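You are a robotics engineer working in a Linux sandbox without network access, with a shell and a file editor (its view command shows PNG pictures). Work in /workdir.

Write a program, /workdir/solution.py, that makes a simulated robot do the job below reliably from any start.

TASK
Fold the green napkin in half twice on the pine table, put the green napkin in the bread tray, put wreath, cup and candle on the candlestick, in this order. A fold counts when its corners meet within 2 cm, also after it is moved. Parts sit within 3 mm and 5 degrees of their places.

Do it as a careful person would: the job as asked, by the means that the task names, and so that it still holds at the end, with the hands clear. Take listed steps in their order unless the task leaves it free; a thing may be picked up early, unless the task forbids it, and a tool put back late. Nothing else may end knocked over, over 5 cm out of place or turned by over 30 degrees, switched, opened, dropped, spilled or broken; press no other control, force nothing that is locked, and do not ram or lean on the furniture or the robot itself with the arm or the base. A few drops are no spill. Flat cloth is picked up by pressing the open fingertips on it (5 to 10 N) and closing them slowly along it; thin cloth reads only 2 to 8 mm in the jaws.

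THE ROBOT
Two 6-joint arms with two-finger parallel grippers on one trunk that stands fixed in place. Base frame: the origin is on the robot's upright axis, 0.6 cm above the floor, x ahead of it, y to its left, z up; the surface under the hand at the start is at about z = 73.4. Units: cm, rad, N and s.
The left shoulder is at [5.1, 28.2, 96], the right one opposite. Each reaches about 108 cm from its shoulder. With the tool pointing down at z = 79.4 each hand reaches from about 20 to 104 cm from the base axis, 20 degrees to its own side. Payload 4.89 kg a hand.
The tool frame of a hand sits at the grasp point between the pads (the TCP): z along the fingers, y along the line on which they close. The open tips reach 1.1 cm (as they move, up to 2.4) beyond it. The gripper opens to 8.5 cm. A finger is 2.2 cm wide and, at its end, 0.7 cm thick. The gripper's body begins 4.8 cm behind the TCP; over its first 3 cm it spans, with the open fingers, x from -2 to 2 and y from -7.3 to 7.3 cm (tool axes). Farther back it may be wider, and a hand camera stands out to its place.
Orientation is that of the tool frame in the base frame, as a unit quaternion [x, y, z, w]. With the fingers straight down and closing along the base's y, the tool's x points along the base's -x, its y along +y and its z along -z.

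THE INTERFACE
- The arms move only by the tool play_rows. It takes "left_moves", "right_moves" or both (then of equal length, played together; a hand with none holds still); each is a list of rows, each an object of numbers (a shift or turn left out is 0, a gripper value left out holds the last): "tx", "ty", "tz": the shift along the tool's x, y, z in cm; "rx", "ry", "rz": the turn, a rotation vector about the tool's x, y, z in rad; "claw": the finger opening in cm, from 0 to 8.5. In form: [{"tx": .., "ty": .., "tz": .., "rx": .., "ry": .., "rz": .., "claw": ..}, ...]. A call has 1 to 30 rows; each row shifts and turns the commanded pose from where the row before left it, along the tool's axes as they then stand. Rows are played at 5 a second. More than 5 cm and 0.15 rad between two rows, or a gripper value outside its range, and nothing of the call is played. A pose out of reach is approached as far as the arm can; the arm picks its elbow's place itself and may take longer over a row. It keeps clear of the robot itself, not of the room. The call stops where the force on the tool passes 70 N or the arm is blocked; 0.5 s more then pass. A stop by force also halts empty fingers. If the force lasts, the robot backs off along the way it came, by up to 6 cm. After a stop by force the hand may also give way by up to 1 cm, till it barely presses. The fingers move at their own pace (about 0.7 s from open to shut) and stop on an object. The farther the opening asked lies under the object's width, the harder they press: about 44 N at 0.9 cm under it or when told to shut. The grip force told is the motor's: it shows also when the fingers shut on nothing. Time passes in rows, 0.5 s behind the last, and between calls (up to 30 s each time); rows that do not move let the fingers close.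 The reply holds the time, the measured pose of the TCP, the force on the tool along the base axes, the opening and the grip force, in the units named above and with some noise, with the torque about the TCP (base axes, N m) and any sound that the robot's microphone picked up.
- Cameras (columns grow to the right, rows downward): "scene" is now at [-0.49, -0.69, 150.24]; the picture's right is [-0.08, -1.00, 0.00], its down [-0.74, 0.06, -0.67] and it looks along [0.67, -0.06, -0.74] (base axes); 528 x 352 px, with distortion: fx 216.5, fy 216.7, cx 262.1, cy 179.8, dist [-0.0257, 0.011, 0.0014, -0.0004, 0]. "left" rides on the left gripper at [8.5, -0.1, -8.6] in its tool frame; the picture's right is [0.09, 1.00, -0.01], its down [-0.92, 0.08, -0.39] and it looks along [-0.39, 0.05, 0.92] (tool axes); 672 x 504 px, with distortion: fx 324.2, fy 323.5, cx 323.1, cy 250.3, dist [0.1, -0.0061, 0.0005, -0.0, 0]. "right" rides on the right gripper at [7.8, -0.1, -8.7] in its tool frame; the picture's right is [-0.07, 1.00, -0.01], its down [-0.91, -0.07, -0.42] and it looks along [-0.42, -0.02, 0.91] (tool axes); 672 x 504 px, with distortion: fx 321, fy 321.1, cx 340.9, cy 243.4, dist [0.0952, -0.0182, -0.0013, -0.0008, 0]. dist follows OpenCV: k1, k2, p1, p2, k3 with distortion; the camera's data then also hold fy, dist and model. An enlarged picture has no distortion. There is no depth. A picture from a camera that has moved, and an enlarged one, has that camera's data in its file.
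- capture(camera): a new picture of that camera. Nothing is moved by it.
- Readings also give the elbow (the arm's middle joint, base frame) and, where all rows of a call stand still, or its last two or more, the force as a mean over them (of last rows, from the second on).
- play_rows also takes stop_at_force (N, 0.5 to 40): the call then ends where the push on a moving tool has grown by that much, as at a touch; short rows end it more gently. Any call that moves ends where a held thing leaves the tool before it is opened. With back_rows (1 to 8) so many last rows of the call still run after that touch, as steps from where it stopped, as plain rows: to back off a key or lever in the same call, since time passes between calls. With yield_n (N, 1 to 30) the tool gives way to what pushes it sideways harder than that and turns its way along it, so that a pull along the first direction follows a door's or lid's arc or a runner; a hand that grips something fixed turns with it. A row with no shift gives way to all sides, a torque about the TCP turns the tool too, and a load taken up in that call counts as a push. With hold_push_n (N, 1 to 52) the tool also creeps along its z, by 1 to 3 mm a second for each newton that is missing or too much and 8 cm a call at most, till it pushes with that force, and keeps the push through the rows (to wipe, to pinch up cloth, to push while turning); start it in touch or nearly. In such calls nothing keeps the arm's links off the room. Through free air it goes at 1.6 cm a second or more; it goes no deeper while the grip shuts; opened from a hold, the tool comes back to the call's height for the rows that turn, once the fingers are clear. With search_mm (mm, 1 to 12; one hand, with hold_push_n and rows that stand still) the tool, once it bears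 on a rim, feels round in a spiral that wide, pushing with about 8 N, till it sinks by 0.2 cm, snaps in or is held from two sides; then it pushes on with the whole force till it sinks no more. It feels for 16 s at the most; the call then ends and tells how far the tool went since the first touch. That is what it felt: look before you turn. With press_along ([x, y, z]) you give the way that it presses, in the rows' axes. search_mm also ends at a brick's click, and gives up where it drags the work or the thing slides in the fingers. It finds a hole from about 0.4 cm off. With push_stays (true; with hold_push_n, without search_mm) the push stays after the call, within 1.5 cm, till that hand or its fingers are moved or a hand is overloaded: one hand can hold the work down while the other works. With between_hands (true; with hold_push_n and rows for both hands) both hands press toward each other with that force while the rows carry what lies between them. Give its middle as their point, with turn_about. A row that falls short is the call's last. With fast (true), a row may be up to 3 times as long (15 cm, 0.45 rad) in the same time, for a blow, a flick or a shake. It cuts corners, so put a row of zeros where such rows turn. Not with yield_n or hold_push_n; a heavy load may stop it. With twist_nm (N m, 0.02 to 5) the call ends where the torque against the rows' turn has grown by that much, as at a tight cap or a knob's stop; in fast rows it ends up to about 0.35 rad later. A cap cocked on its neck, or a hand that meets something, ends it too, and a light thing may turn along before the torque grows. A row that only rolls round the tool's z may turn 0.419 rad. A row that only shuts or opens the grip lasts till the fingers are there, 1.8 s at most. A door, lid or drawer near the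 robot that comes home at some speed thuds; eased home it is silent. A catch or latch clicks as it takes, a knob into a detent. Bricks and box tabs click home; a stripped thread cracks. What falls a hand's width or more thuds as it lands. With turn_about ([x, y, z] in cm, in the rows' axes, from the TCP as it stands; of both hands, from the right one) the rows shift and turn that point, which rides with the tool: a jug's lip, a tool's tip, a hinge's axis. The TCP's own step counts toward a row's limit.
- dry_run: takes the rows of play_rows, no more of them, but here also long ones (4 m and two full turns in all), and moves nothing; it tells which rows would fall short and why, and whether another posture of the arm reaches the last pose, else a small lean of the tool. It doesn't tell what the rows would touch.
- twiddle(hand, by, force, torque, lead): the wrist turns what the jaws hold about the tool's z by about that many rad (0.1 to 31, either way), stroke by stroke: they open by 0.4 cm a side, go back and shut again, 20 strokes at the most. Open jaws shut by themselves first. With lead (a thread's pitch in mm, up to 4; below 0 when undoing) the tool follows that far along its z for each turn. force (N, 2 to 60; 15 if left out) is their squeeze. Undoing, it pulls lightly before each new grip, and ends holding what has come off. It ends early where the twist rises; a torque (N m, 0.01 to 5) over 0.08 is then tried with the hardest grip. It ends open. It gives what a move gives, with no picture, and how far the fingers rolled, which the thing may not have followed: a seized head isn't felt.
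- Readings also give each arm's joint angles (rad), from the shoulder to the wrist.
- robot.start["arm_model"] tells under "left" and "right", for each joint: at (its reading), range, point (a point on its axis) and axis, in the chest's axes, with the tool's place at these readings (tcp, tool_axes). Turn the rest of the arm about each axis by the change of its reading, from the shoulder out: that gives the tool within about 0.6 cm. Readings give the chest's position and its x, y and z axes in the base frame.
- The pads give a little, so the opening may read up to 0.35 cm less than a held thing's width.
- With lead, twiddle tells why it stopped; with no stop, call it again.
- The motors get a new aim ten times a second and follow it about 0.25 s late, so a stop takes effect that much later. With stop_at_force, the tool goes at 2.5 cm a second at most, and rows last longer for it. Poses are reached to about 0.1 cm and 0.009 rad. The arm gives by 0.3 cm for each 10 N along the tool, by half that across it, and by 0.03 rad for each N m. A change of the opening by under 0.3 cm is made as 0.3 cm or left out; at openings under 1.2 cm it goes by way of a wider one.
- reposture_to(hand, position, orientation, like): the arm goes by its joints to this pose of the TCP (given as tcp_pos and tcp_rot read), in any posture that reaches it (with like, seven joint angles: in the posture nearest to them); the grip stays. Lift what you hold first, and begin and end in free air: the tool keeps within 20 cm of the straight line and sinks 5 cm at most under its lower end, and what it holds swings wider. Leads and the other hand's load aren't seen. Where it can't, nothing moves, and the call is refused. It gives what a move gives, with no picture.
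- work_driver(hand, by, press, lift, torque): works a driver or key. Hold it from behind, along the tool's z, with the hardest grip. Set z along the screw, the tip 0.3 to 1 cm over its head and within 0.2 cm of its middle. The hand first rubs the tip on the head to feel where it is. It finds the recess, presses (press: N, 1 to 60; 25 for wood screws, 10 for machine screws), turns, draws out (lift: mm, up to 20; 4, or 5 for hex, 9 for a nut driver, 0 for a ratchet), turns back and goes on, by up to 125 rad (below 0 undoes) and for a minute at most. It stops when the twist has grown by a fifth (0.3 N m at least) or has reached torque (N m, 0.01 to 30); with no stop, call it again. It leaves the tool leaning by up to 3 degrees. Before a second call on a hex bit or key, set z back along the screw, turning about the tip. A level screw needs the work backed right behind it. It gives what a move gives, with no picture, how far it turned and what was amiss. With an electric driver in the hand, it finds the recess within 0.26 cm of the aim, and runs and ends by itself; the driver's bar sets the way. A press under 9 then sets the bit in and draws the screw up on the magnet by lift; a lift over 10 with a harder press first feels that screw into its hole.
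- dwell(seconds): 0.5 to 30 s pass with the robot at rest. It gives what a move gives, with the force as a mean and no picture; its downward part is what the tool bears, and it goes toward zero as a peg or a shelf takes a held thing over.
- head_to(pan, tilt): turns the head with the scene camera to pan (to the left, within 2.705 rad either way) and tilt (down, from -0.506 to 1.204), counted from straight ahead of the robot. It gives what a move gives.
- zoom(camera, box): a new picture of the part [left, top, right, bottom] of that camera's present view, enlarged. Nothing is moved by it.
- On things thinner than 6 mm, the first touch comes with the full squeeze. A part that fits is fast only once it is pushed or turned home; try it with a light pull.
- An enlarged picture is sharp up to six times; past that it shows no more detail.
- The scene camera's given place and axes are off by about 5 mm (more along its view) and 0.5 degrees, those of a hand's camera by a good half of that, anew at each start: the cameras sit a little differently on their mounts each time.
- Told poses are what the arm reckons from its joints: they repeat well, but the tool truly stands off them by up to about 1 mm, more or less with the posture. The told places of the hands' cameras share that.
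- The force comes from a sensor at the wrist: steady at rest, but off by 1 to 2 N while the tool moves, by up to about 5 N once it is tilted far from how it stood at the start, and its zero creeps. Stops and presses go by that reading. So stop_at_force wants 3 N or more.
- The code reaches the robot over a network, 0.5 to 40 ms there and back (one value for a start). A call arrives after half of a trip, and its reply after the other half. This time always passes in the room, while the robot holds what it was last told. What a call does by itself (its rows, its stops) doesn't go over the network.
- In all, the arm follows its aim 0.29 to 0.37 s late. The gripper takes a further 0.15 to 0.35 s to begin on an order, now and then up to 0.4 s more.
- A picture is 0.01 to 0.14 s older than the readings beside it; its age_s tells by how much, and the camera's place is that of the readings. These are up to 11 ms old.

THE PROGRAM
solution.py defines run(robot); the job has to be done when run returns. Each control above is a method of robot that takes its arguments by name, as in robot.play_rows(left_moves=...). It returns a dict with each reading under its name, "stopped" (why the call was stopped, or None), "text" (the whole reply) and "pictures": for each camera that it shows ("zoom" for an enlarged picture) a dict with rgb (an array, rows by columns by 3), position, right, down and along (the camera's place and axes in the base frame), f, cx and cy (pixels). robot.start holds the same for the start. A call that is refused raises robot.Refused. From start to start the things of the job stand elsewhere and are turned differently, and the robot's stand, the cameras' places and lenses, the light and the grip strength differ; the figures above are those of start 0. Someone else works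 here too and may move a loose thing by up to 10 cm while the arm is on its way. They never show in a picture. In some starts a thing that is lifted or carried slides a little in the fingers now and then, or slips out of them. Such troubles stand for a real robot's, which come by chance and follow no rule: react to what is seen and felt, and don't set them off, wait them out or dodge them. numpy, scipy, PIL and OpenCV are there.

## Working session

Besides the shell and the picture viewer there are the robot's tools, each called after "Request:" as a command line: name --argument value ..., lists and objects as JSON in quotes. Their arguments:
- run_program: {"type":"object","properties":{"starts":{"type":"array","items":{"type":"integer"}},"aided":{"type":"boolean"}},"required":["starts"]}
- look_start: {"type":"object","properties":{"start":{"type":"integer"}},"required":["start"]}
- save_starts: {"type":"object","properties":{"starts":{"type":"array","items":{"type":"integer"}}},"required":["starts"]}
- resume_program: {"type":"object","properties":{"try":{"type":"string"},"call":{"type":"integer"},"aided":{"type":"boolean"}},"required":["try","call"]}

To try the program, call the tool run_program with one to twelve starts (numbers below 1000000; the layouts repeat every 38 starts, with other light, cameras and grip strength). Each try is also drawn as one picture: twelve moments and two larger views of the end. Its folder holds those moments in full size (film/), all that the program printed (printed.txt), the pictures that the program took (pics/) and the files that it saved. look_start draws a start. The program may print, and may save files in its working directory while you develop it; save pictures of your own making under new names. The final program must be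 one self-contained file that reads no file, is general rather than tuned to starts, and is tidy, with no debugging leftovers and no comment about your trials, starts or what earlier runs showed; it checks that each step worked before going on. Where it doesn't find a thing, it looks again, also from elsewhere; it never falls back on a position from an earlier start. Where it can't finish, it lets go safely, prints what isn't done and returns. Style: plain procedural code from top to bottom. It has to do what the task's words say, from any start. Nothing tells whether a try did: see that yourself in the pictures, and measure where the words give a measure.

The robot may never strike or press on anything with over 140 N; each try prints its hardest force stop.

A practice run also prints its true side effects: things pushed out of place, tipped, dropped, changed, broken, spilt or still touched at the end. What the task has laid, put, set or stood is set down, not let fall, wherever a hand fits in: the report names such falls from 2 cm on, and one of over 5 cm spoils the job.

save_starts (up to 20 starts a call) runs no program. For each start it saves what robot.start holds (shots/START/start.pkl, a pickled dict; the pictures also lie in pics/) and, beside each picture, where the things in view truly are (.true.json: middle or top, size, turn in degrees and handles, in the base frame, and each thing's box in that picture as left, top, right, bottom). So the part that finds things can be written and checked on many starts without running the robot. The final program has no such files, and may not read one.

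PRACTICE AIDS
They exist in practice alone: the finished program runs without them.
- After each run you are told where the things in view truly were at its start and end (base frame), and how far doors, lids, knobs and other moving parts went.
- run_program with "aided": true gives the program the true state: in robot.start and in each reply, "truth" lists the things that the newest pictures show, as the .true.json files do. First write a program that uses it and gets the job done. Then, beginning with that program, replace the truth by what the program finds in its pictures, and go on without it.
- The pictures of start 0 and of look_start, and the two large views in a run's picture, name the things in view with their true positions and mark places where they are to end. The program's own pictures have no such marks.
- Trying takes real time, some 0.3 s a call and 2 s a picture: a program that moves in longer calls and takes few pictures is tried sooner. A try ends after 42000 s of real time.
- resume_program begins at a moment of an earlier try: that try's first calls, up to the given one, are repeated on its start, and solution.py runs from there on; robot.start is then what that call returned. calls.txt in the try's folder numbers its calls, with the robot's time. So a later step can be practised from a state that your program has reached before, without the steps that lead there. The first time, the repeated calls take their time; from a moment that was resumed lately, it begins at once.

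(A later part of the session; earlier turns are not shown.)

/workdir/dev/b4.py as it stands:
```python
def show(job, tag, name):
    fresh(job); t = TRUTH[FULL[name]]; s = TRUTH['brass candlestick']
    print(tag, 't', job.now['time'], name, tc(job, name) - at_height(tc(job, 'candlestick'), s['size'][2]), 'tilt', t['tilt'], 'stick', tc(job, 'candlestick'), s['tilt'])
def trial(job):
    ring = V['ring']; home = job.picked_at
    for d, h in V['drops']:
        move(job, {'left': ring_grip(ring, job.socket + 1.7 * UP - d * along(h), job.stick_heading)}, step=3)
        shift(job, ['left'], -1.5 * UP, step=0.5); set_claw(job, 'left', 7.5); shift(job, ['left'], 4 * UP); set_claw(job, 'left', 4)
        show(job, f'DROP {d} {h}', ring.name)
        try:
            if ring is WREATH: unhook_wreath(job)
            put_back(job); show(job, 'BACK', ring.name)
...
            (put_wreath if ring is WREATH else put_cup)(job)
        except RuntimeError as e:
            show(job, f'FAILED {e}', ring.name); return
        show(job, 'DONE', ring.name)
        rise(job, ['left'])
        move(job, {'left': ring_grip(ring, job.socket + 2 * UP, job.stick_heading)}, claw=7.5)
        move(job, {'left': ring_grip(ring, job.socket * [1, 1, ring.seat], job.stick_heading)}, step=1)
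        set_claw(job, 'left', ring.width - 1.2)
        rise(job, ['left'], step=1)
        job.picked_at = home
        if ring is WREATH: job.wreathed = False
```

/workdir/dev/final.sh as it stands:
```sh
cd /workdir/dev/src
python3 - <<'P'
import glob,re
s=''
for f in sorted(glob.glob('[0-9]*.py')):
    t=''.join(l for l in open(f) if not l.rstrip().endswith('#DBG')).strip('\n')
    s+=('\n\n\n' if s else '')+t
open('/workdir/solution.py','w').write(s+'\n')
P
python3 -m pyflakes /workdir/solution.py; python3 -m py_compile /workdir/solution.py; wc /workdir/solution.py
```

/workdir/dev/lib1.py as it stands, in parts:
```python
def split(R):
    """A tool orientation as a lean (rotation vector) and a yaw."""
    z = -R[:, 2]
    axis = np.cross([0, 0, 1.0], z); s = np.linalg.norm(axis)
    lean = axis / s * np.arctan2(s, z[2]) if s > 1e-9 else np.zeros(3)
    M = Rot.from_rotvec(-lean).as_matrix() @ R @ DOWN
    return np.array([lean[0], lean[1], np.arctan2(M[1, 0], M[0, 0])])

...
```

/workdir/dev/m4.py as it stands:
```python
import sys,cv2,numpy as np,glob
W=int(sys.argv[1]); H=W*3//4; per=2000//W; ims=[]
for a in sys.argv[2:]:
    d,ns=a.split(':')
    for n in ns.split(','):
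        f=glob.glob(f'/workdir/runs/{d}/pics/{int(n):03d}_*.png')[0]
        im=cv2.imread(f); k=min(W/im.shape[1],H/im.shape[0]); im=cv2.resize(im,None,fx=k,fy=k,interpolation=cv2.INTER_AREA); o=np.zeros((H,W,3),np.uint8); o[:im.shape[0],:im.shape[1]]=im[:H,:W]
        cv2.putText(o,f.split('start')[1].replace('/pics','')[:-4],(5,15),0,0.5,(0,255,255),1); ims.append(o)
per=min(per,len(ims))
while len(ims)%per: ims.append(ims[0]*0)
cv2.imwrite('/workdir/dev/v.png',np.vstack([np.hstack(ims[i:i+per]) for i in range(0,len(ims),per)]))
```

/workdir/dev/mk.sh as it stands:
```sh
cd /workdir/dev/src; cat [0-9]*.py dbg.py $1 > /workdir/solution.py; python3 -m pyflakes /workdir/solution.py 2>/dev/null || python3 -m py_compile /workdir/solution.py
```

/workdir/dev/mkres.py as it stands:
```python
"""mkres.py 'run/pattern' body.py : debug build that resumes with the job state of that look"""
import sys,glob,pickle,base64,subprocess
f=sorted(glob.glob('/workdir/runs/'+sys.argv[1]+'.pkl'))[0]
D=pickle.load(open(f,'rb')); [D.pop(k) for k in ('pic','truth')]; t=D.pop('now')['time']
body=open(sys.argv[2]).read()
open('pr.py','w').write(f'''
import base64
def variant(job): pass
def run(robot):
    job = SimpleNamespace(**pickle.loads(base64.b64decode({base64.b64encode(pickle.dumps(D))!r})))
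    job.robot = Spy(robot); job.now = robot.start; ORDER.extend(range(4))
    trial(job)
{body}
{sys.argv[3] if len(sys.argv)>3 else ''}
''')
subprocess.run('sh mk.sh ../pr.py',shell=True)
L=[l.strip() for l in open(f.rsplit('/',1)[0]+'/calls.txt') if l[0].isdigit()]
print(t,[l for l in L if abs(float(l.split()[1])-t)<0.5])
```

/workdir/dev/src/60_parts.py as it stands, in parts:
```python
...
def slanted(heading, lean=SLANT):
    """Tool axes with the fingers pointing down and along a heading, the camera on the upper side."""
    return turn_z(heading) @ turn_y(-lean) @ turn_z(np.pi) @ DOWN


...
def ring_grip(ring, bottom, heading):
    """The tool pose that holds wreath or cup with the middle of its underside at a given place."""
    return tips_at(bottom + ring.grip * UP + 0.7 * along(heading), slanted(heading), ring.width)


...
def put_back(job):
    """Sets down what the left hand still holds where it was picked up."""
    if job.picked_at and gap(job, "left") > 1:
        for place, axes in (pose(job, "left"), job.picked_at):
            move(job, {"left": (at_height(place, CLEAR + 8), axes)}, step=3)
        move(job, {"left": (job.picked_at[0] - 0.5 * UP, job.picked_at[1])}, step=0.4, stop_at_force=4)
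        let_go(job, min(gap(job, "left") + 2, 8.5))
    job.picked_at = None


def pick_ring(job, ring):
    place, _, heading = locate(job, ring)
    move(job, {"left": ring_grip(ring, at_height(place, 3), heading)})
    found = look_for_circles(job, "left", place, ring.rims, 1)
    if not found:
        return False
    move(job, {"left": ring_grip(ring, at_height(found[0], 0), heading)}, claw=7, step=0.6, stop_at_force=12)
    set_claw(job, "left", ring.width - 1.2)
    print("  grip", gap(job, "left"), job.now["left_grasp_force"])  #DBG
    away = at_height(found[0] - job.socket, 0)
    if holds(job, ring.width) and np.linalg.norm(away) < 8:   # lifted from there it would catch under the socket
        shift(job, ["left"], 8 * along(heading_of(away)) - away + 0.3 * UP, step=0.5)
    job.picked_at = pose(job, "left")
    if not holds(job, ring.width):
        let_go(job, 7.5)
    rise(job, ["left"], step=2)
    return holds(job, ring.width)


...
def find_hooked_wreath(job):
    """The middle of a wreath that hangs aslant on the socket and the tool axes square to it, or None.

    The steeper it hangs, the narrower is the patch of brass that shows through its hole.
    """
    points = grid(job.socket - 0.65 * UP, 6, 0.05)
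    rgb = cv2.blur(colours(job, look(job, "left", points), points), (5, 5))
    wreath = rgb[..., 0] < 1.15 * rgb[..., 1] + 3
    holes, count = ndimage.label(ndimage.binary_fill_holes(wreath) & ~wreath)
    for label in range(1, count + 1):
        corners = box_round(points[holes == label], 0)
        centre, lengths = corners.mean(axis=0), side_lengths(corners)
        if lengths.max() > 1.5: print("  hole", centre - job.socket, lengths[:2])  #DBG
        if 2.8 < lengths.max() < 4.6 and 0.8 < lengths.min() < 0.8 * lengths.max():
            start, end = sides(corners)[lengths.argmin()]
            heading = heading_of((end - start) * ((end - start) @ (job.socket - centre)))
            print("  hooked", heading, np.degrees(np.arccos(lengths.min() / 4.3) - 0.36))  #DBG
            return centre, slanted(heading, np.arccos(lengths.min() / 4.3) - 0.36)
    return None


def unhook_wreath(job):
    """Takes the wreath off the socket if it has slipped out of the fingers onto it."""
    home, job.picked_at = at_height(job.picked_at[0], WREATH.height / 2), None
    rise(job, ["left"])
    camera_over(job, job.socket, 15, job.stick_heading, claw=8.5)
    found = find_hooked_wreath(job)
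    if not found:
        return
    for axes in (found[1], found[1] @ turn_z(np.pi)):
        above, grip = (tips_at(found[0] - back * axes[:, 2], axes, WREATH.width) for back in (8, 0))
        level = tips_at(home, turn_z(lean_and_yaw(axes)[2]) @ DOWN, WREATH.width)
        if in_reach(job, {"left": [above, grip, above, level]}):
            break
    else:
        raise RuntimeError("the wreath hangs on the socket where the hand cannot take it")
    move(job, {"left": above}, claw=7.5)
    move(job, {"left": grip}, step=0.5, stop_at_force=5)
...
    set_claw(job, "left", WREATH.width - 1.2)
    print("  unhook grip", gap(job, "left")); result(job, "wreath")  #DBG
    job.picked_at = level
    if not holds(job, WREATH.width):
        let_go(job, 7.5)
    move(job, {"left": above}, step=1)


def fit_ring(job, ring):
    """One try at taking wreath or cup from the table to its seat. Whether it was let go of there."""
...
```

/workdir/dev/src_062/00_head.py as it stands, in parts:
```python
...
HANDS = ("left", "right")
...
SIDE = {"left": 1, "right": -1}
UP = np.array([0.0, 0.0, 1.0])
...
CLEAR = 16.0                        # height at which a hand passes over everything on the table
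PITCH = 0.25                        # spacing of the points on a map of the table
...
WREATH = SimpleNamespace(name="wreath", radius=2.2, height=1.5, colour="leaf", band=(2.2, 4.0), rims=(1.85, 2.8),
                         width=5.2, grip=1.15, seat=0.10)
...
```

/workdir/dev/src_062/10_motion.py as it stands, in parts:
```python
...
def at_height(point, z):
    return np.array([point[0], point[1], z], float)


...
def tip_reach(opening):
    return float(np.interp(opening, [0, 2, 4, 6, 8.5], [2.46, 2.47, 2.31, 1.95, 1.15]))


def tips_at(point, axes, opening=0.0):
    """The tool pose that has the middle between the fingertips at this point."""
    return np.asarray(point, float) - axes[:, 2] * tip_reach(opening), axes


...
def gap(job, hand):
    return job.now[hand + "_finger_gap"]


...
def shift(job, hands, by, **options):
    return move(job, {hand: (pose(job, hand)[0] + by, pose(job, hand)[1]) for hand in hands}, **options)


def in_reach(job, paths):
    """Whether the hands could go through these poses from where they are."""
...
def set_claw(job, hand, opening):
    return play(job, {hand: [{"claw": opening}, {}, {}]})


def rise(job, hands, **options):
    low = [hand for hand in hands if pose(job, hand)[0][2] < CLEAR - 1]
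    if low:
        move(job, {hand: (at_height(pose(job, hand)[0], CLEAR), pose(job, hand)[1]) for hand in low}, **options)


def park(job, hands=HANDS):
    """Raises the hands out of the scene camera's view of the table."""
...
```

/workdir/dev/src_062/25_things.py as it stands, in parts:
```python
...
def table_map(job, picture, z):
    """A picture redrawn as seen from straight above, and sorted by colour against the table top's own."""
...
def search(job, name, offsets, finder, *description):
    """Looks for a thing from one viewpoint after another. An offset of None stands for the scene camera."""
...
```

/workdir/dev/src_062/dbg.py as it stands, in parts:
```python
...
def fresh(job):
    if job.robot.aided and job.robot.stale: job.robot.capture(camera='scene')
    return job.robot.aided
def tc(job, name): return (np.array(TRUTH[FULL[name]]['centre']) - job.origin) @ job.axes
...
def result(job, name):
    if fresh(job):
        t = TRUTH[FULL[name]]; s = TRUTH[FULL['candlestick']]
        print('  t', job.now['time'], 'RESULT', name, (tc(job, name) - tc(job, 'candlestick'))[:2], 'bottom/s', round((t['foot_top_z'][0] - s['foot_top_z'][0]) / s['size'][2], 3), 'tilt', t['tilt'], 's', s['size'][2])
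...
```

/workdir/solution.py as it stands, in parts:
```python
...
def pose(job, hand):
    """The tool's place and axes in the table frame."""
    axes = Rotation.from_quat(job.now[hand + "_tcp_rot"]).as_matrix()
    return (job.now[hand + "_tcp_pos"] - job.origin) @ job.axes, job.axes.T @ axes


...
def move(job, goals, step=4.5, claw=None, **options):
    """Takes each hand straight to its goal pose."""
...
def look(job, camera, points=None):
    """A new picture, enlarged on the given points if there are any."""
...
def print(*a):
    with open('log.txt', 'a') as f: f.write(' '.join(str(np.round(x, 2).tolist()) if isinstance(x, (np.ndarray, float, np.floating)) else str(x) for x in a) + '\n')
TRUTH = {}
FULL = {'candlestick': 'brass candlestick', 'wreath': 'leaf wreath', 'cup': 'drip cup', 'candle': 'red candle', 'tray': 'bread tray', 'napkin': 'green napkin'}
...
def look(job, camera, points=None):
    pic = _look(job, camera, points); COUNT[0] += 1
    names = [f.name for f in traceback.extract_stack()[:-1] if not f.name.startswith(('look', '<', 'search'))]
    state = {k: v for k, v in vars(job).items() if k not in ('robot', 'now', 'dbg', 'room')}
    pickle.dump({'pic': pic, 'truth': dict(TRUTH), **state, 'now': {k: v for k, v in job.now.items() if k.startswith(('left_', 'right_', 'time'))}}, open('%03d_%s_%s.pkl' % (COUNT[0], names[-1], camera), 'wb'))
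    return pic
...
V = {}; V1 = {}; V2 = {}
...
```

```bash
cd /workdir; cmp solution.py dev/final_062.py && echo restored; sed -n 226,250p runs/069_start77/calls.txt | tr '\n' ';'; cd dev; python3 - <<'E'
p='src/60_parts.py'; s=open(p).read()
a='''    move(job, {"left": grip}, step=0.5, stop_at_force=5)
'''
if 'unhook at' not in s:
    s=s.replace(a,a+'''    print("  unhook at", (pose(job, "left")[0] - grip[0]) @ axes, job.now["stopped"], np.array(job.now["left_wrist_force"])); look(job, "left")  #DBG
''')
open(p,'w').write(s)
b=open('b4.py').read()
if 'short' not in b:
    b=b.replace("show(job, 'BACK', ring.name)\n","show(job, 'BACK', ring.name)\n            if V.get('short') and TRUTH[FULL[ring.name]]['tilt'] > 20: return\n")
open('b4.py','w').write(b)
E
python3 mkres.py '056_start77/080_centre*' b4.py "V.update(ring=WREATH, short=1, drops=[(1.0, 0)])"
```

```text
restored
226 211.7 s play_rows;227 212.9 s play_rows;228 214.8 s play_rows;229 215.7 s play_rows;230 217.6 s play_rows;231 217.6 s capture;232 219.2 s play_rows;233 219.2 s capture;234 219.2 s zoom;235 219.3 s dry_run;236 219.3 s dry_run;237 224.0 s play_rows;238 228.0 s play_rows;239 229.8 s play_rows;240 229.9 s capture;241 232.4 s play_rows;242 233.4 s play_rows;243 235.7 s play_rows;244 235.7 s capture;245 235.7 s dry_run;246 240.4 s play_rows;247 240.4 s capture;248 240.4 s zoom;249 241.7 s play_rows;250 244.1 s play_rows;211.7 ['226 211.7 s play_rows', '227 211.7 s capture', '228 211.7 s zoom']
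```

Request:
resume_program --try "056_start77" --call 225 --aided true

```text
start 77: the program ran to its end; ended at 236 s after 20 calls; force stops 0; side effects: none; picture: runs/070_start77/film.png
truly, at the start (base frame, cm): green napkin middle [61.0, -8.6, 73.7], its own corners [[42.1, 12.4, 73.7], [39.9, -27.5, 73.7], [79.9, -29.7, 73.7], [82.1, 10.2, 73.7]], 100% lying open; pine table top [70.7, -58.0, 73.7], turned -179.0 degrees; bread tray top [61.1, -45.1, 74.3], turned -93.0 degrees; brass candlestick middle [86.4, 24.8, 78.4], turned 29.0 degrees; leaf wreath middle [55.1, 27.6, 74.5], turned 87.0 degrees; drip cup middle [59.6, 18.5, 74.5], turned -94.0 degrees; red candle middle [43.2, 25.6, 75.0], turned -42.0 degrees; candle rest middle [42.6, 25.4, 74.2], turned -63.0 degrees; bread tray middle [61.1, -45.1, 74.9], turned -93.0 degrees
truly, at the end (base frame, cm): green napkin middle [60.2, -44.6, 74.8], its own corners [[53.0, -35.4, 75.0], [53.0, -35.0, 74.9], [52.4, -34.6, 74.9], [52.8, -35.2, 75.1]], 25% lying open; pine table top [70.7, -58.0, 73.7], turned -179.0 degrees; bread tray top [61.1, -45.1, 74.3], turned -93.0 degrees; brass candlestick middle [86.7, 24.8, 78.4], turned 30.0 degrees; leaf wreath middle [85.8, 25.2, 82.4], turned 77.0 degrees; drip cup middle [59.6, 18.5, 74.5], turned -94.0 degrees; red candle middle [43.2, 25.6, 75.0], turned -41.0 degrees; candle rest middle [42.6, 25.4, 74.2], turned -63.0 degrees; door lever middle [106.2, 54.4, 101.8], turned to -0.0 degrees (shut 0.0, open 40.0)
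truly, parts that move: door lever turns from 0 (shut) to 40 (open) degrees: -0 at the start, -0 to -0 on the way, -0 at the end
```

```bash
cd /workdir; cp dev/final_062.py solution.py; d=$(ls -d runs/* | tail -1); cut -c1-260 $d/log.txt | grep -vE "seen off|leaves|above seat|  socket|offset"; ls $d/pics/*.png | xargs -n1 basename | tr '\n' ' '
```

```text
DROP 1.0 0 t 217.6 wreath [-0.9, 0.12, -0.69] tilt 46 stick [52.29, 23.24, 4.71] 0
  hole [-0.92, 0.15, -0.65] [1.55, 3.5]
  hooked 0.0 48.24
  unhook at [0.01, -0.05, -0.03] None [0.2, -1.9, 1.1]
  unhook grip 4.1
  t 229.9 RESULT wreath [-0.89, 0.42] bottom/s 0.42 tilt 47 s 9.4
BACK t 235.7 wreath [-0.89, 0.42, -0.69] tilt 47 stick [52.59, 23.24, 4.71] 0
258_scene.png 260_left.png 261_zoom.png 266_left.png 269_scene.png 273_scene.png 
```

```bash
cd /workdir/dev; python3 m4.py 900 '070_start77:261,266'
```

```text
(no output)
```

View /workdir/dev/v.png

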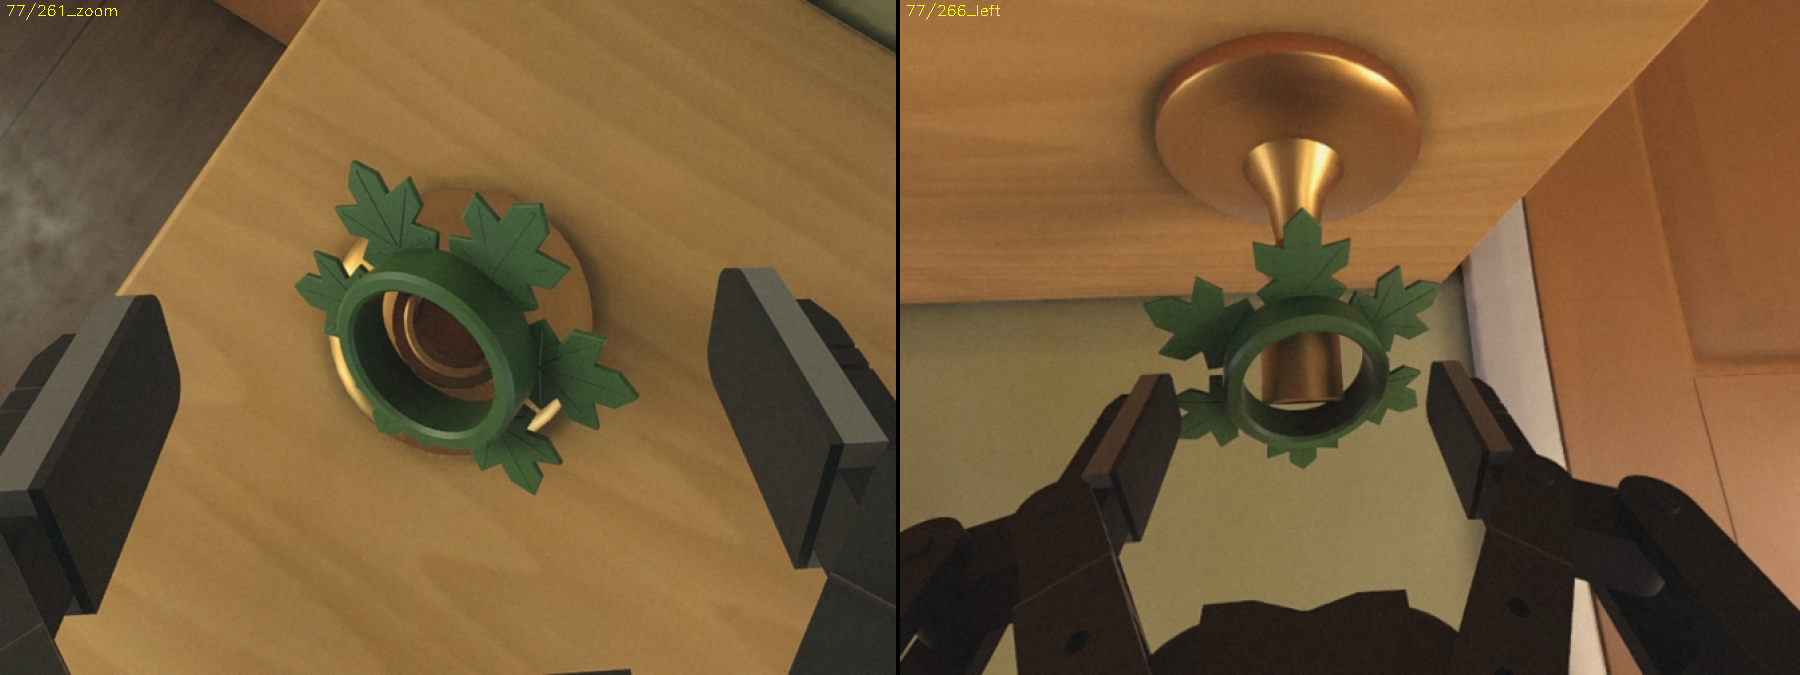

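```bash
cd /workdir/dev; python3 - <<'E'
p='src/60_parts.py'; s=open(p).read()
s=s.replace("for back in (8, 0))","for back in (8, -0.45))").replace("at_height(job.picked_at[0], WREATH.height / 2), None","at_height(job.picked_at[0], 0.5), None")
open(p,'w').write(s)
E
python3 mkres.py '056_start77/080_centre*' b4.py "V.update(ring=WREATH, short=1, drops=[(1.0, 0), (1.6, 0.5), (2.0, -0.7), (1.3, 1.3), (2.5, 0)])"
```

```text
211.7 ['226 211.7 s play_rows', '227 211.7 s capture', '228 211.7 s zoom']
```

Request:
resume_program --try "056_start77" --call 225 --aided true

```text
start 77: the program ran to its end; ended at 313 s after 78 calls; force stops 0; side effects: none; picture: runs/071_start77/film.png
truly, at the start (base frame, cm): green napkin middle [61.0, -8.6, 73.7], its own corners [[42.1, 12.4, 73.7], [39.9, -27.5, 73.7], [79.9, -29.7, 73.7], [82.1, 10.2, 73.7]], 100% lying open; pine table top [70.7, -58.0, 73.7], turned -179.0 degrees; bread tray top [61.1, -45.1, 74.3], turned -93.0 degrees; brass candlestick middle [86.4, 24.8, 78.4], turned 29.0 degrees; leaf wreath middle [55.1, 27.6, 74.5], turned 87.0 degrees; drip cup middle [59.6, 18.5, 74.5], turned -94.0 degrees; red candle middle [43.2, 25.6, 75.0], turned -42.0 degrees; candle rest middle [42.6, 25.4, 74.2], turned -63.0 degrees; bread tray middle [61.1, -45.1, 74.9], turned -93.0 degrees
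truly, at the end (base frame, cm): green napkin middle [60.2, -44.6, 74.8], its own corners [[53.0, -35.4, 75.0], [53.0, -35.0, 74.9], [52.4, -34.6, 74.9], [52.8, -35.2, 75.1]], 25% lying open; pine table top [70.7, -58.0, 73.7], turned -179.0 degrees; bread tray top [61.1, -45.1, 74.3], turned -93.0 degrees; brass candlestick middle [86.4, 24.8, 78.4], turned 29.0 degrees; leaf wreath middle [89.1, 13.8, 74.5], turned -126.0 degrees; drip cup middle [59.6, 18.5, 74.5], turned -94.0 degrees; red candle middle [43.2, 25.6, 75.0], turned -41.0 degrees; door lever middle [106.2, 54.4, 101.8], turned to -0.0 degrees (shut 0.0, open 40.0)
truly, parts that move: door lever turns from 0 (shut) to 40 (open) degrees: -0 at the start, -0 to -0 on the way, -0 at the end
```

```bash
cd /workdir; cp dev/final_062.py solution.py; d=$(ls -d runs/* | tail -1); cut -c1-260 $d/log.txt | grep -vE "seen off|leaves|above seat|  socket|offset"
```

```text
DROP 1.0 0 t 217.6 wreath [-0.9, 0.12, -0.69] tilt 46 stick [52.29, 23.24, 4.71] 0
  hole [-0.92, 0.15, -0.65] [1.55, 3.5]
  hooked 0.0 48.24
  unhook at [-0.03, -0.05, 0.0] None [0.1, -2.2, 1.2]
  unhook grip 5.11
  t 229.9 RESULT wreath [-0.9, 0.02] bottom/s 0.48 tilt 46 s 9.4
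BACK t 251.6 wreath [-31.75, 2.97, -8.59] tilt 0 stick [52.29, 23.24, 4.71] 0
  grip 5.03 42.2
  t 293.9 RESULT wreath [-0.0, -0.1] bottom/s 0.11 tilt 0 s 9.4
DONE t 293.9 wreath [-0.0, -0.1, -7.69] tilt 0 stick [52.29, 23.24, 4.71] 0
DROP 1.6 0.5 t 311.9 wreath [2.5, -11.05, -8.59] tilt 180 stick [52.29, 23.24, 4.71] 0
BACK t 313.4 wreath [2.5, -11.05, -8.59] tilt 180 stick [52.29, 23.24, 4.71] 0
```

```bash
cd /workdir/dev; python3 mkres.py '056_start1927/085_centre*' b4.py "V.update(ring=WREATH, short=1, drops=[(1.0, 0.6), (1.0, -0.8), (1.0, 1.4), (5.8, 0), (6.0, -0.8), (6.0, 1.2)])"
```

```text
218.2 ['228 218.2 s play_rows', '229 218.2 s capture', '230 218.2 s zoom']
```

Request:
resume_program --try "056_start1927" --call 227 --aided true

```text
start 1927: the program ran to its end; ended at 417 s after 153 calls; force stops 0; side effects: none; picture: runs/072_start1927/film.png
truly, at the start (base frame, cm): green napkin middle [61.3, -5.6, 74.1], its own corners [[44.1, 16.9, 74.1], [38.9, -22.8, 74.1], [78.6, -28.0, 74.1], [83.7, 11.7, 74.1]], 100% lying open; pine table top [63.4, -56.2, 74.0], turned 174.0 degrees; bread tray top [59.0, -41.9, 74.6], turned -107.0 degrees; brass candlestick middle [77.8, 24.6, 79.0], turned -59.0 degrees; leaf wreath middle [56.4, 29.4, 74.8], turned 4.0 degrees; drip cup middle [61.4, 18.7, 74.8], turned -102.0 degrees; red candle middle [43.8, 26.2, 75.4], turned -115.0 degrees; candle rest middle [44.3, 25.5, 74.6], turned -164.0 degrees; bread tray middle [59.0, -41.9, 75.2], turned -107.0 degrees
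truly, at the end (base frame, cm): green napkin middle [58.5, -42.1, 75.1], its own corners [[53.3, -31.6, 76.3], [53.0, -30.7, 74.6], [52.8, -30.8, 74.6], [52.6, -32.0, 76.8]], 25% lying open; pine table top [63.4, -56.2, 74.0], turned 174.0 degrees; bread tray top [59.0, -41.9, 74.6], turned -107.0 degrees; brass candlestick middle [77.7, 24.7, 79.0], turned -59.0 degrees; leaf wreath middle [67.1, 26.8, 74.8], turned -145.0 degrees; drip cup middle [61.4, 18.7, 74.8], turned -102.0 degrees; red candle middle [43.8, 26.2, 75.4], turned -115.0 degrees; candle rest middle [44.3, 25.5, 74.6], turned -164.0 degrees
```

```bash
cd /workdir; cp dev/final_062.py solution.py; d=$(ls -d runs/* | tail -1); cut -c1-220 $d/log.txt | grep -vE "seen off|leaves|above seat|  socket|offset|RESULT"
```

```text
DROP 1.0 0.6 t 223.9 wreath [-0.72, -0.78, -0.8] tilt 47 stick [41.32, 32.39, 5.0] 0
  hole [-0.71, -0.59, -0.65] [3.64, 1.48]
  hooked 0.79 49.17
  unhook at [0.0, -0.02, 0.02] None [-1.7, -1.9, 0.6]
  unhook grip 5.32
BACK t 254.6 wreath [-22.33, 2.14, -9.0] tilt 0 stick [41.21, 32.48, 5.0] 0
  grip 5.24 28.1
DONE t 304.2 wreath [-0.1, -0.01, -8.0] tilt 0 stick [41.21, 32.48, 5.0] 0
DROP 1.0 -0.8 t 322.8 wreath [-0.82, 0.12, -0.7] tilt 41 stick [41.21, 32.48, 5.0] 0
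  hole [-0.73, 0.18, -0.65] [1.95, 3.75]
  hooked 0.0 42.41
  unhook at [0.01, 0.04, -0.02] None [-2.1, -1.7, 0.2]
  unhook grip 5.37
BACK t 356.0 wreath [-22.25, 2.35, -9.0] tilt 0 stick [41.21, 32.48, 5.0] 0
  grip 5.19 27.7
DONE t 396.9 wreath [-0.08, -0.21, -8.0] tilt 0 stick [41.21, 32.48, 5.0] 0
DROP 1.0 1.4 t 415.8 wreath [-10.76, 1.01, -9.0] tilt 180 stick [41.21, 32.48, 5.0] 0
BACK t 417.4 wreath [-10.76, 1.01, -9.0] tilt 180 stick [41.21, 32.48, 5.0] 0
```

```bash
cd /workdir/dev; cp src/60_parts.py parts_unhook_only.py; grep -n "job.middle =\|job.napkin =" src/*.py; python3 - <<'E'
p='src/60_parts.py'; s=open(p).read()
s=s.replace('''def pick_ring(job, ring):
''','''def find_bare_place(job, picture):
    """The place nearest to the middle of the work area that has room for the wreath, or None."""
    points, _, masks = table_map(job, picture, 0)
    room = PITCH * ndimage.distance_transform_edt(ndimage.binary_closing(masks["bare"], iterations=2))
    return min(points[room > 9], key=lambda place: np.linalg.norm(place - job.middle), default=None)


def turn_wreath_over(job, place, heading):
    """Lifts the overturned wreath by its hole and passes it to the right hand, which lays it down right side up."""
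    rise(job, ["left"])
    for z in (CLEAR, 3):
        move(job, {"left": tips_at(at_height(place, z), slanted(heading, 0))}, claw=0)
    shift(job, ["left"], -2.9 * UP, step=0.4, stop_at_force=5)
    set_claw(job, "left", 3)
    print("  spread", gap(job, "left"), job.now["left_grasp_force"]); result(job, "wreath")  #DBG
    rise(job, ["left"], step=2)
    bare = search(job, "room for the wreath", [None, None], find_bare_place)
    move(job, {hand: tips_at(bare + [0, y, 30], slanted(-SIDE[hand] * np.pi / 2, np.pi / 2))
               for hand, y in (("left", 0), ("right", -8))})
    print("  meeting", bare, gap(job, "left")); result(job, "wreath"); look(job, "right")  #DBG
    shift(job, ["right"], [0, 9.3, 0], claw=7.5, step=0.5, stop_at_force=4)
    set_claw(job, "right", WREATH.width - 1.2)
    print("  passed", gap(job, "right")); result(job, "wreath"); look(job, "right")  #DBG
    passed = gap(job, "right") > WREATH.width - 0.7
    holder, other = ("right", "left") if passed else HANDS
    release = {"left": 0, "right": 7.5}
    set_claw(job, other, release[other])
    shift(job, [other], [0, 10 * SIDE[other], 0])
    park(job, [other])
    move(job, {holder: tips_at(bare + 6 * UP, slanted(-SIDE[holder] * np.pi / 2, 0))})
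    shift(job, [holder], -6.3 * UP, step=0.4, stop_at_force=4)
    set_claw(job, holder, release[holder])
    park(job)


def pick_ring(job, ring):
''')
s=s.replace('''    move(job, {"left": ring_grip(ring, at_height(found[0], 0), heading)}, claw=7, step=0.6, stop_at_force=12)
''','''    grip = ring_grip(ring, at_height(found[0], 0), heading)
    move(job, {"left": grip}, claw=7, step=0.6, stop_at_force=12)
    print("  short of grip", pose(job, "left")[0][2] - grip[0][2], job.now["stopped"], np.array(job.now["left_wrist_force"]))  #DBG
    if ring is WREATH and pose(job, "left")[0][2] > grip[0][2] + V.get("lim", 0.3):   # the fingertips stand on leaves that lie uppermost
        turn_wreath_over(job, found[0], heading)
        return False
''')
open(p,'w').write(s)
open('b5.py','w').write(open('b4.py').read().split('def trial')[0]+'''def trial(job):
    job.picked_at = None
    for _ in range(2):
        ok = fit_ring(job, WREATH)
        show(job, f'TRY {ok}', 'wreath')
''')
E
python3 mkres.py '056_start1927/085_centre*' b5.py ""; tail -3 ../runs/072_start1927/calls.txt
```

```text
src/30_survey.py:60:    job.napkin = found
src/30_survey.py:158:    job.napkin = np.roll(corners, -np.argmax(corners @ [-1, 1, 0]), axis=0)
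src/30_survey.py:159:    job.middle = np.array([28, job.napkin[:, 1].mean(), 0])
src/40_cloth.py:117:    job.napkin = moved(job.napkin, job.napkin.mean(axis=0), *way[reached])
src/40_cloth.py:285:    job.napkin = job.napkin - [9, 0, 0]   # lifting the hem draws the rest along
src/40_cloth.py:301:    job.napkin = upper
src/40_cloth.py:320:    job.napkin = np.roll(job.napkin, 1, axis=0)
src/40_cloth.py:397:            job.napkin = tray
218.2 ['228 218.2 s play_rows', '229 218.2 s capture', '230 218.2 s zoom']
378 417.4 s play_rows
379 417.4 s capture
380 417.4 s zoom
```

Request:
resume_program --try "072_start1927" --call 378 --aided true

```text
start 1927: the program ran to its end; ended at 537 s after 72 calls; force stops 0; side effects: none; picture: runs/073_start1927/film.png
truly, at the start (base frame, cm): green napkin middle [61.3, -5.6, 74.1], its own corners [[44.1, 16.9, 74.1], [38.9, -22.8, 74.1], [78.6, -28.0, 74.1], [83.7, 11.7, 74.1]], 100% lying open; pine table top [63.4, -56.2, 74.0], turned 174.0 degrees; bread tray top [59.0, -41.9, 74.6], turned -107.0 degrees; brass candlestick middle [77.8, 24.6, 79.0], turned -59.0 degrees; leaf wreath middle [56.4, 29.4, 74.8], turned 4.0 degrees; drip cup middle [61.4, 18.7, 74.8], turned -102.0 degrees; red candle middle [43.8, 26.2, 75.4], turned -115.0 degrees; candle rest middle [44.3, 25.5, 74.6], turned -164.0 degrees; bread tray middle [59.0, -41.9, 75.2], turned -107.0 degrees
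truly, at the end (base frame, cm): green napkin middle [58.5, -42.1, 75.1], its own corners [[53.3, -31.6, 76.3], [53.0, -30.7, 74.6], [52.8, -30.8, 74.6], [52.6, -32.0, 76.8]], 25% lying open; pine table top [63.4, -56.2, 74.0], turned 174.0 degrees; bread tray top [59.0, -41.9, 74.6], turned -107.0 degrees; brass candlestick middle [77.7, 24.7, 79.0], turned -59.0 degrees; leaf wreath middle [65.7, 26.7, 74.8], turned -132.0 degrees; drip cup middle [61.4, 18.7, 74.8], turned -102.0 degrees; red candle middle [43.8, 26.2, 75.4], turned -115.0 degrees
```

```bash
cd /workdir; cp dev/final_062.py solution.py; d=$(ls -d runs/* | tail -1); cut -c1-260 $d/log.txt | grep -vE "leaves|above seat|  socket|offset"; tail -5 $d/printed.txt
```

```text
  t 422.9 wreath seen off [-0.1, -0.04] 2.1 0.81 0.6
  short of grip 0.95 stopped in row 6 (left hand): the force on the tool changed by as much as was asked; the commanded pose now lies on the row's line, as far along as the tool got [-1.1, -1.4, 6.2]
  spread 3.23 0.0
  t 437.3 RESULT wreath [-10.85, 0.9] bottom/s 0.0 tilt 180 s 9.8
  t 449.1 ENDED out of reach ["left hand out of reach, approached as far as the arm can: row 30 (row 30: the arm can't take that pose from this posture; short by 0.4 cm and 0.035 rad)"] ['fit_ring', 'pick_ring', 'turn_wreath_over', 'move', 'follow']
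  meeting [28.0, 0.69, 0.0] 2.97
  t 449.1 RESULT wreath [-10.85, 0.9] bottom/s 0.0 tilt 180 s 9.8
  passed 4.11
  t 455.6 RESULT wreath [-10.85, 0.9] bottom/s 0.0 tilt 180 s 9.8
TRY False t 475.8 wreath [-10.85, 0.9, -9.0] tilt 180 stick [41.21, 32.48, 5.0] 0
  t 483.9 wreath seen off [-0.12, -0.03] 2.1 0.81 0.6
  short of grip 0.74 stopped in row 5 (left hand): the force on the tool changed by as much as was asked; the commanded pose now lies on the row's line, as far along as the tool got [-1.9, -2.3, 3.1]
  t 489.6 ENDED stopped in row 1 (left hand): the held thing left the tool; the commanded pose i [] ['pick_ring', 'turn_wreath_over', 'rise', 'move', 'follow']
  spread 3.23 0.0
  t 498.5 RESULT wreath [-11.05, 0.88] bottom/s 0.0 tilt 180 s 9.8
  t 510.7 ENDED out of reach ["left hand out of reach, approached as far as the arm can: row 30 (row 30: the arm can't take that pose from this posture; short by 0.4 cm and 0.052 rad)"] ['fit_ring', 'pick_ring', 'turn_wreath_over', 'move', 'follow']
  meeting [28.0, 0.69, 0.0] 2.99
  t 510.7 RESULT wreath [-12.14, 0.77] bottom/s 0.0 tilt 180 s 9.8
  passed 4.05
  t 517.1 RESULT wreath [-12.14, 0.77] bottom/s 0.0 tilt 180 s 9.8
TRY False t 537.0 wreath [-12.14, 0.77, -9.0] tilt 180 stick [41.21, 32.48, 5.0] 0
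```

```bash
cd /workdir/dev; python3 - <<'E'
open('b6.py','w').write(open('b4.py').read().split('def trial')[0]+'''def trial(job):
    fresh(job); place = tc(job, 'wreath'); heading = 0.6
    rise(job, ["left"])
    for opening in (3.6, 4.5, 6):
        fresh(job); place = tc(job, 'wreath')
        for z in (CLEAR, 3):
            move(job, {"left": tips_at(at_height(place, z), slanted(heading, 0))}, claw=0)
        shift(job, ["left"], -2.9 * UP, step=0.4, stop_at_force=5)
        print('tips', pose(job, 'left')[0][2] - tip_reach(0))
        set_claw(job, "left", opening)
        print("  spread", opening, gap(job, "left"), job.now["left_grasp_force"]); look(job, 'left')
        rise(job, ["left"], step=1)
        show(job, 'lifted', 'wreath'); print(gap(job, 'left'))
        if tc(job, 'wreath')[2] > 5: break
    park(job)
    for lh, rh in ((-1.57, 1.57), (-1.2, 1.2), (-1.0, 1.0), (-1.3, 1.3), (-1.4, 1.4), (-2, 2)):
        print(lh, [[in_reach(job, {hand: [tips_at([28, y, 30], slanted(h, np.pi / 2))]}) for y in (-10, 0, 12)] for hand, h in (('left', lh), ('right', rh))])
''')
E
python3 mkres.py '056_start1927/085_centre*' b6.py ""
```

```text
218.2 ['228 218.2 s play_rows', '229 218.2 s capture', '230 218.2 s zoom']
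```

Request:
resume_program --try "072_start1927" --call 378 --aided true

```text
start 1927: the program ran to its end; ended at 457 s after 59 calls; force stops 0; side effects: none; picture: runs/074_start1927/film.png
truly, at the start (base frame, cm): green napkin middle [61.3, -5.6, 74.1], its own corners [[44.1, 16.9, 74.1], [38.9, -22.8, 74.1], [78.6, -28.0, 74.1], [83.7, 11.7, 74.1]], 100% lying open; pine table top [63.4, -56.2, 74.0], turned 174.0 degrees; bread tray top [59.0, -41.9, 74.6], turned -107.0 degrees; brass candlestick middle [77.8, 24.6, 79.0], turned -59.0 degrees; leaf wreath middle [56.4, 29.4, 74.8], turned 4.0 degrees; drip cup middle [61.4, 18.7, 74.8], turned -102.0 degrees; red candle middle [43.8, 26.2, 75.4], turned -115.0 degrees; candle rest middle [44.3, 25.5, 74.6], turned -164.0 degrees; bread tray middle [59.0, -41.9, 75.2], turned -107.0 degrees
truly, at the end (base frame, cm):
```

```bash
cd /workdir; cp dev/final_062.py solution.py; d=$(ls -d runs/* | tail -1); cut -c1-260 $d/log.txt; tail -5 $d/printed.txt
```

```text
tips 0.13
  spread 3.6 3.52 0.1
lifted t 429.4 wreath [-10.86, 1.0, -9.0] tilt 180 stick [41.21, 32.48, 5.0] 0
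3.61
tips 0.17
  spread 4.5 4.49 0.1
lifted t 441.5 wreath [-10.96, 0.99, -9.0] tilt 180 stick [41.21, 32.48, 5.0] 0
4.49
tips 0.08
  spread 6 6.31 0.1
lifted t 453.6 wreath [-11.06, 0.98, -9.0] tilt 180 stick [41.21, 32.48, 5.0] 0
6.01
-1.57 [[True, False, True], [True, False, True]]
-1.2 [[True, True, True], [True, True, False]]
-1.0 [[False, False, True], [True, False, False]]
-1.3 [[True, True, True], [True, True, True]]
-1.4 [[True, True, True], [True, True, True]]
-2 [[True, True, True], [True, True, True]]
```

```bash
cd /workdir/dev; cp parts_unhook_only.py src/60_parts.py; sed "s|shift(job, \['left'\], -1.5 \* UP, step=0.5); ||" b4.py > b7.py; python3 mkres.py '056_start1927/085_centre*' b7.py "V.update(ring=WREATH, short=1, drops=[(7.5, 0), (6.6, 0.3), (6.4, -0.8), (6.4, 1.2), (5.8, 0)])"
```

```text
218.2 ['228 218.2 s play_rows', '229 218.2 s capture', '230 218.2 s zoom']
```

Request:
resume_program --try "056_start1927" --call 227 --aided true

```text
start 1927: the program ran to its end; ended at 570 s after 308 calls; force stops 0; side effects: candle wreath is still touched; candle wreath was dropped, not set down; picture: runs/075_start1927/film.png
truly, at the start (base frame, cm): green napkin middle [61.3, -5.6, 74.1], its own corners [[44.1, 16.9, 74.1], [38.9, -22.8, 74.1], [78.6, -28.0, 74.1], [83.7, 11.7, 74.1]], 100% lying open; pine table top [63.4, -56.2, 74.0], turned 174.0 degrees; bread tray top [59.0, -41.9, 74.6], turned -107.0 degrees; brass candlestick middle [77.8, 24.6, 79.0], turned -59.0 degrees; leaf wreath middle [56.4, 29.4, 74.8], turned 4.0 degrees; drip cup middle [61.4, 18.7, 74.8], turned -102.0 degrees; red candle middle [43.8, 26.2, 75.4], turned -115.0 degrees; candle rest middle [44.3, 25.5, 74.6], turned -164.0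 degrees; bread tray middle [59.0, -41.9, 75.2], turned -107.0 degrees
truly, at the end (base frame, cm): green napkin middle [58.5, -42.1, 75.1], its own corners [[53.3, -31.6, 76.3], [53.0, -30.7, 74.6], [52.8, -30.8, 74.6], [52.6, -32.0, 76.8]], 25% lying open; pine table top [63.4, -56.2, 74.0], turned 174.0 degrees; bread tray top [59.0, -41.9, 74.6], turned -107.0 degrees; brass candlestick middle [77.6, 24.2, 79.0], turned -56.0 degrees; leaf wreath middle [77.6, 24.2, 88.0], turned 38.0 degrees; drip cup middle [61.4, 18.7, 74.8], turned -102.0 degrees; red candle middle [43.8, 26.2, 75.4], turned -115.0 degrees; candle rest middle [44.3, 25.5, 74.6], turned -164.0 degrees
```

```bash
cd /workdir; cp dev/final_062.py solution.py; d=$(ls -d runs/* | tail -1); cut -c1-220 $d/log.txt | grep -vE "seen off|leaves|offset|RESULT"
```

```text
DROP 7.5 0 t 222.0 wreath [-7.69, -0.49, -8.4] tilt 7 stick [41.32, 32.39, 5.0] 0
BACK t 223.8 wreath [-7.69, -0.49, -8.4] tilt 7 stick [41.32, 32.39, 5.0] 0
  grip 5.24 27.5
  socket [0.0, -0.03, 0.0] 0.72
  above seat -0.01
  above seat -0.06
DONE t 293.1 wreath [0.0, 0.0, -8.0] tilt 0 stick [41.32, 32.39, 5.0] 0
DROP 6.6 0.3 t 310.8 wreath [-6.42, -2.06, -8.3] tilt 8 stick [41.32, 32.39, 5.0] 0
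BACK t 312.6 wreath [-6.42, -2.06, -8.3] tilt 8 stick [41.32, 32.39, 5.0] 0
  grip 5.19 27.5
  socket [-0.11, -0.02, 0.0] 0.65
  above seat 0.18
DONE t 348.7 wreath [0.1, 0.01, -8.0] tilt 0 stick [41.32, 32.39, 5.0] 0
DROP 6.4 -0.8 t 366.2 wreath [-6.84, 3.02, -8.4] tilt 7 stick [41.32, 32.39, 5.0] 0
BACK t 368.0 wreath [-6.84, 3.02, -8.4] tilt 7 stick [41.32, 32.39, 5.0] 0
  grip 5.17 27.6
  socket [-0.04, 0.01, 0.0] 0.75
  above seat -0.23
DONE t 406.9 wreath [-0.1, -0.01, -8.0] tilt 0 stick [41.32, 32.39, 5.0] 0
DROP 6.4 1.2 t 424.5 wreath [-2.42, -6.78, -8.4] tilt 8 stick [41.32, 32.39, 5.0] 0
BACK t 425.6 wreath [-2.42, -6.78, -8.4] tilt 8 stick [41.32, 32.39, 5.0] 0
  grip 5.24 28.0
  socket [-0.04, 0.0, 0.0] 0.73
  above seat 3.94
  above seat -0.17
  above seat 0.04
DONE t 500.2 wreath [0.1, 0.01, -8.0] tilt 0 stick [41.07, 31.87, 5.0] 0
DROP 5.8 0 t 518.3 wreath [2.18, -6.61, -8.3] tilt 8 stick [41.16, 31.98, 5.0] 0
BACK t 520.1 wreath [2.18, -6.61, -8.3] tilt 8 stick [41.16, 31.98, 5.0] 0
  grip 5.24 27.6
  socket [-0.01, 0.02, 0.0] 0.72
  above seat -0.27
DONE t 558.7 wreath [0.01, -0.1, -8.0] tilt 0 stick [41.16, 31.98, 5.0] 0
```

```bash
cd /workdir/dev; python3 - <<'E'
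p='src/60_parts.py'; s=open(p).read()
s=s.replace("job.picked_at[1])}, step=0.4, stop_at_force=4)","job.picked_at[1])}, step=0.4, stop_at_force=5)")
s=s.replace("        if 2.8 < lengths.max() < 4.6 and 0.8 < lengths.min() < 0.8 * lengths.max():\n",
"        narrow = 2.8 < lengths.max() < 4.6 and 0.8 < lengths.min() < 0.8 * lengths.max()\n        if narrow and np.linalg.norm(centre - job.socket) < 3:\n")
open(p,'w').write(s)
E
sh final.sh; python3 lint.py; cp ../solution.py final_076.py; diff final_062.py ../solution.py
```

```text
 1401  8372 65709 /workdir/solution.py
unused top {'run'}
1065,1066c1065
<         move(job, {"left": (job.picked_at[0] + 2 * UP, job.picked_at[1])}, step=3)
<         shift(job, ["left"], -2.3 * UP, step=0.3, stop_at_force=4)
---
>         move(job, {"left": (job.picked_at[0] - 0.5 * UP, job.picked_at[1])}, step=0.4, stop_at_force=5)
1078a1078,1080
>     away = at_height(found[0] - job.socket, 0)
>     if holds(job, ring.width) and np.linalg.norm(away) < 8:   # lifted from there it would catch under the socket
>         shift(job, ["left"], 8 * along(heading_of(away)) - away + 0.3 * UP, step=0.5)
1114a1117,1160
> def find_hooked_wreath(job):
>     """The middle of a wreath that hangs aslant on the socket and the tool axes square to it, or None.
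> 
>     The steeper it hangs, the narrower is the patch of brass that shows through its hole.
>     """
>     points = grid(job.socket - 0.65 * UP, 6, 0.05)
>     rgb = cv2.blur(colours(job, look(job, "left", points), points), (5, 5))
>     wreath = rgb[..., 0] < 1.15 * rgb[..., 1] + 3
>     holes, count = ndimage.label(ndimage.binary_fill_holes(wreath) & ~wreath)
>     for label in range(1, count + 1):
>         corners = box_round(points[holes == label], 0)
>         centre, lengths = corners.mean(axis=0), side_lengths(corners)
>         narrow = 2.8 < lengths.max() < 4.6 and 0.8 < lengths.min() < 0.8 * lengths.max()
>         if narrow and np.linalg.norm(centre - job.socket) < 3:
>             start, end = sides(corners)[lengths.argmin()]
>             heading = heading_of((end - start) * ((end - start) @ (job.socket - centre)))
>             return centre, slanted(heading, np.arccos(lengths.min() / 4.3) - 0.36)
>     return None
> 
> 
> def unhook_wreath(job):
>     """Takes the wreath off the socket if it has slipped out of the fingers onto it."""
>     home, job.picked_at = at_height(job.picked_at[0], 0.5), None
>     rise(job, ["left"])
>     camera_over(job, job.socket, 15, job.stick_heading, claw=8.5)
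>     found = find_hooked_wreath(job)
>     if not found:
>         return
>     for axes in (found[1], found[1] @ turn_z(np.pi)):
>         above, grip = (tips_at(found[0] - back * axes[:, 2], axes, WREATH.width) for back in (8, -0.45))
>         level = tips_at(home, turn_z(lean_and_yaw(axes)[2]) @ DOWN, WREATH.width)
>         if in_reach(job, {"left": [above, grip, above, level]}):
>             break
>     else:
>         raise RuntimeError("the wreath hangs on the socket where the hand cannot take it")
>     move(job, {"left": above}, claw=7.5)
>     move(job, {"left": grip}, step=0.5, stop_at_force=5)
>     set_claw(job, "left", WREATH.width - 1.2)
>     job.picked_at = level
>     if not holds(job, WREATH.width):
>         let_go(job, 7.5)
>     move(job, {"left": above}, step=1)
> 
> 
1117a1164,1165
>     if ring is WREATH and job.picked_at and not holds(job, ring.width):
>         unhook_wreath(job)
python3.13: No module named pyflakes
```

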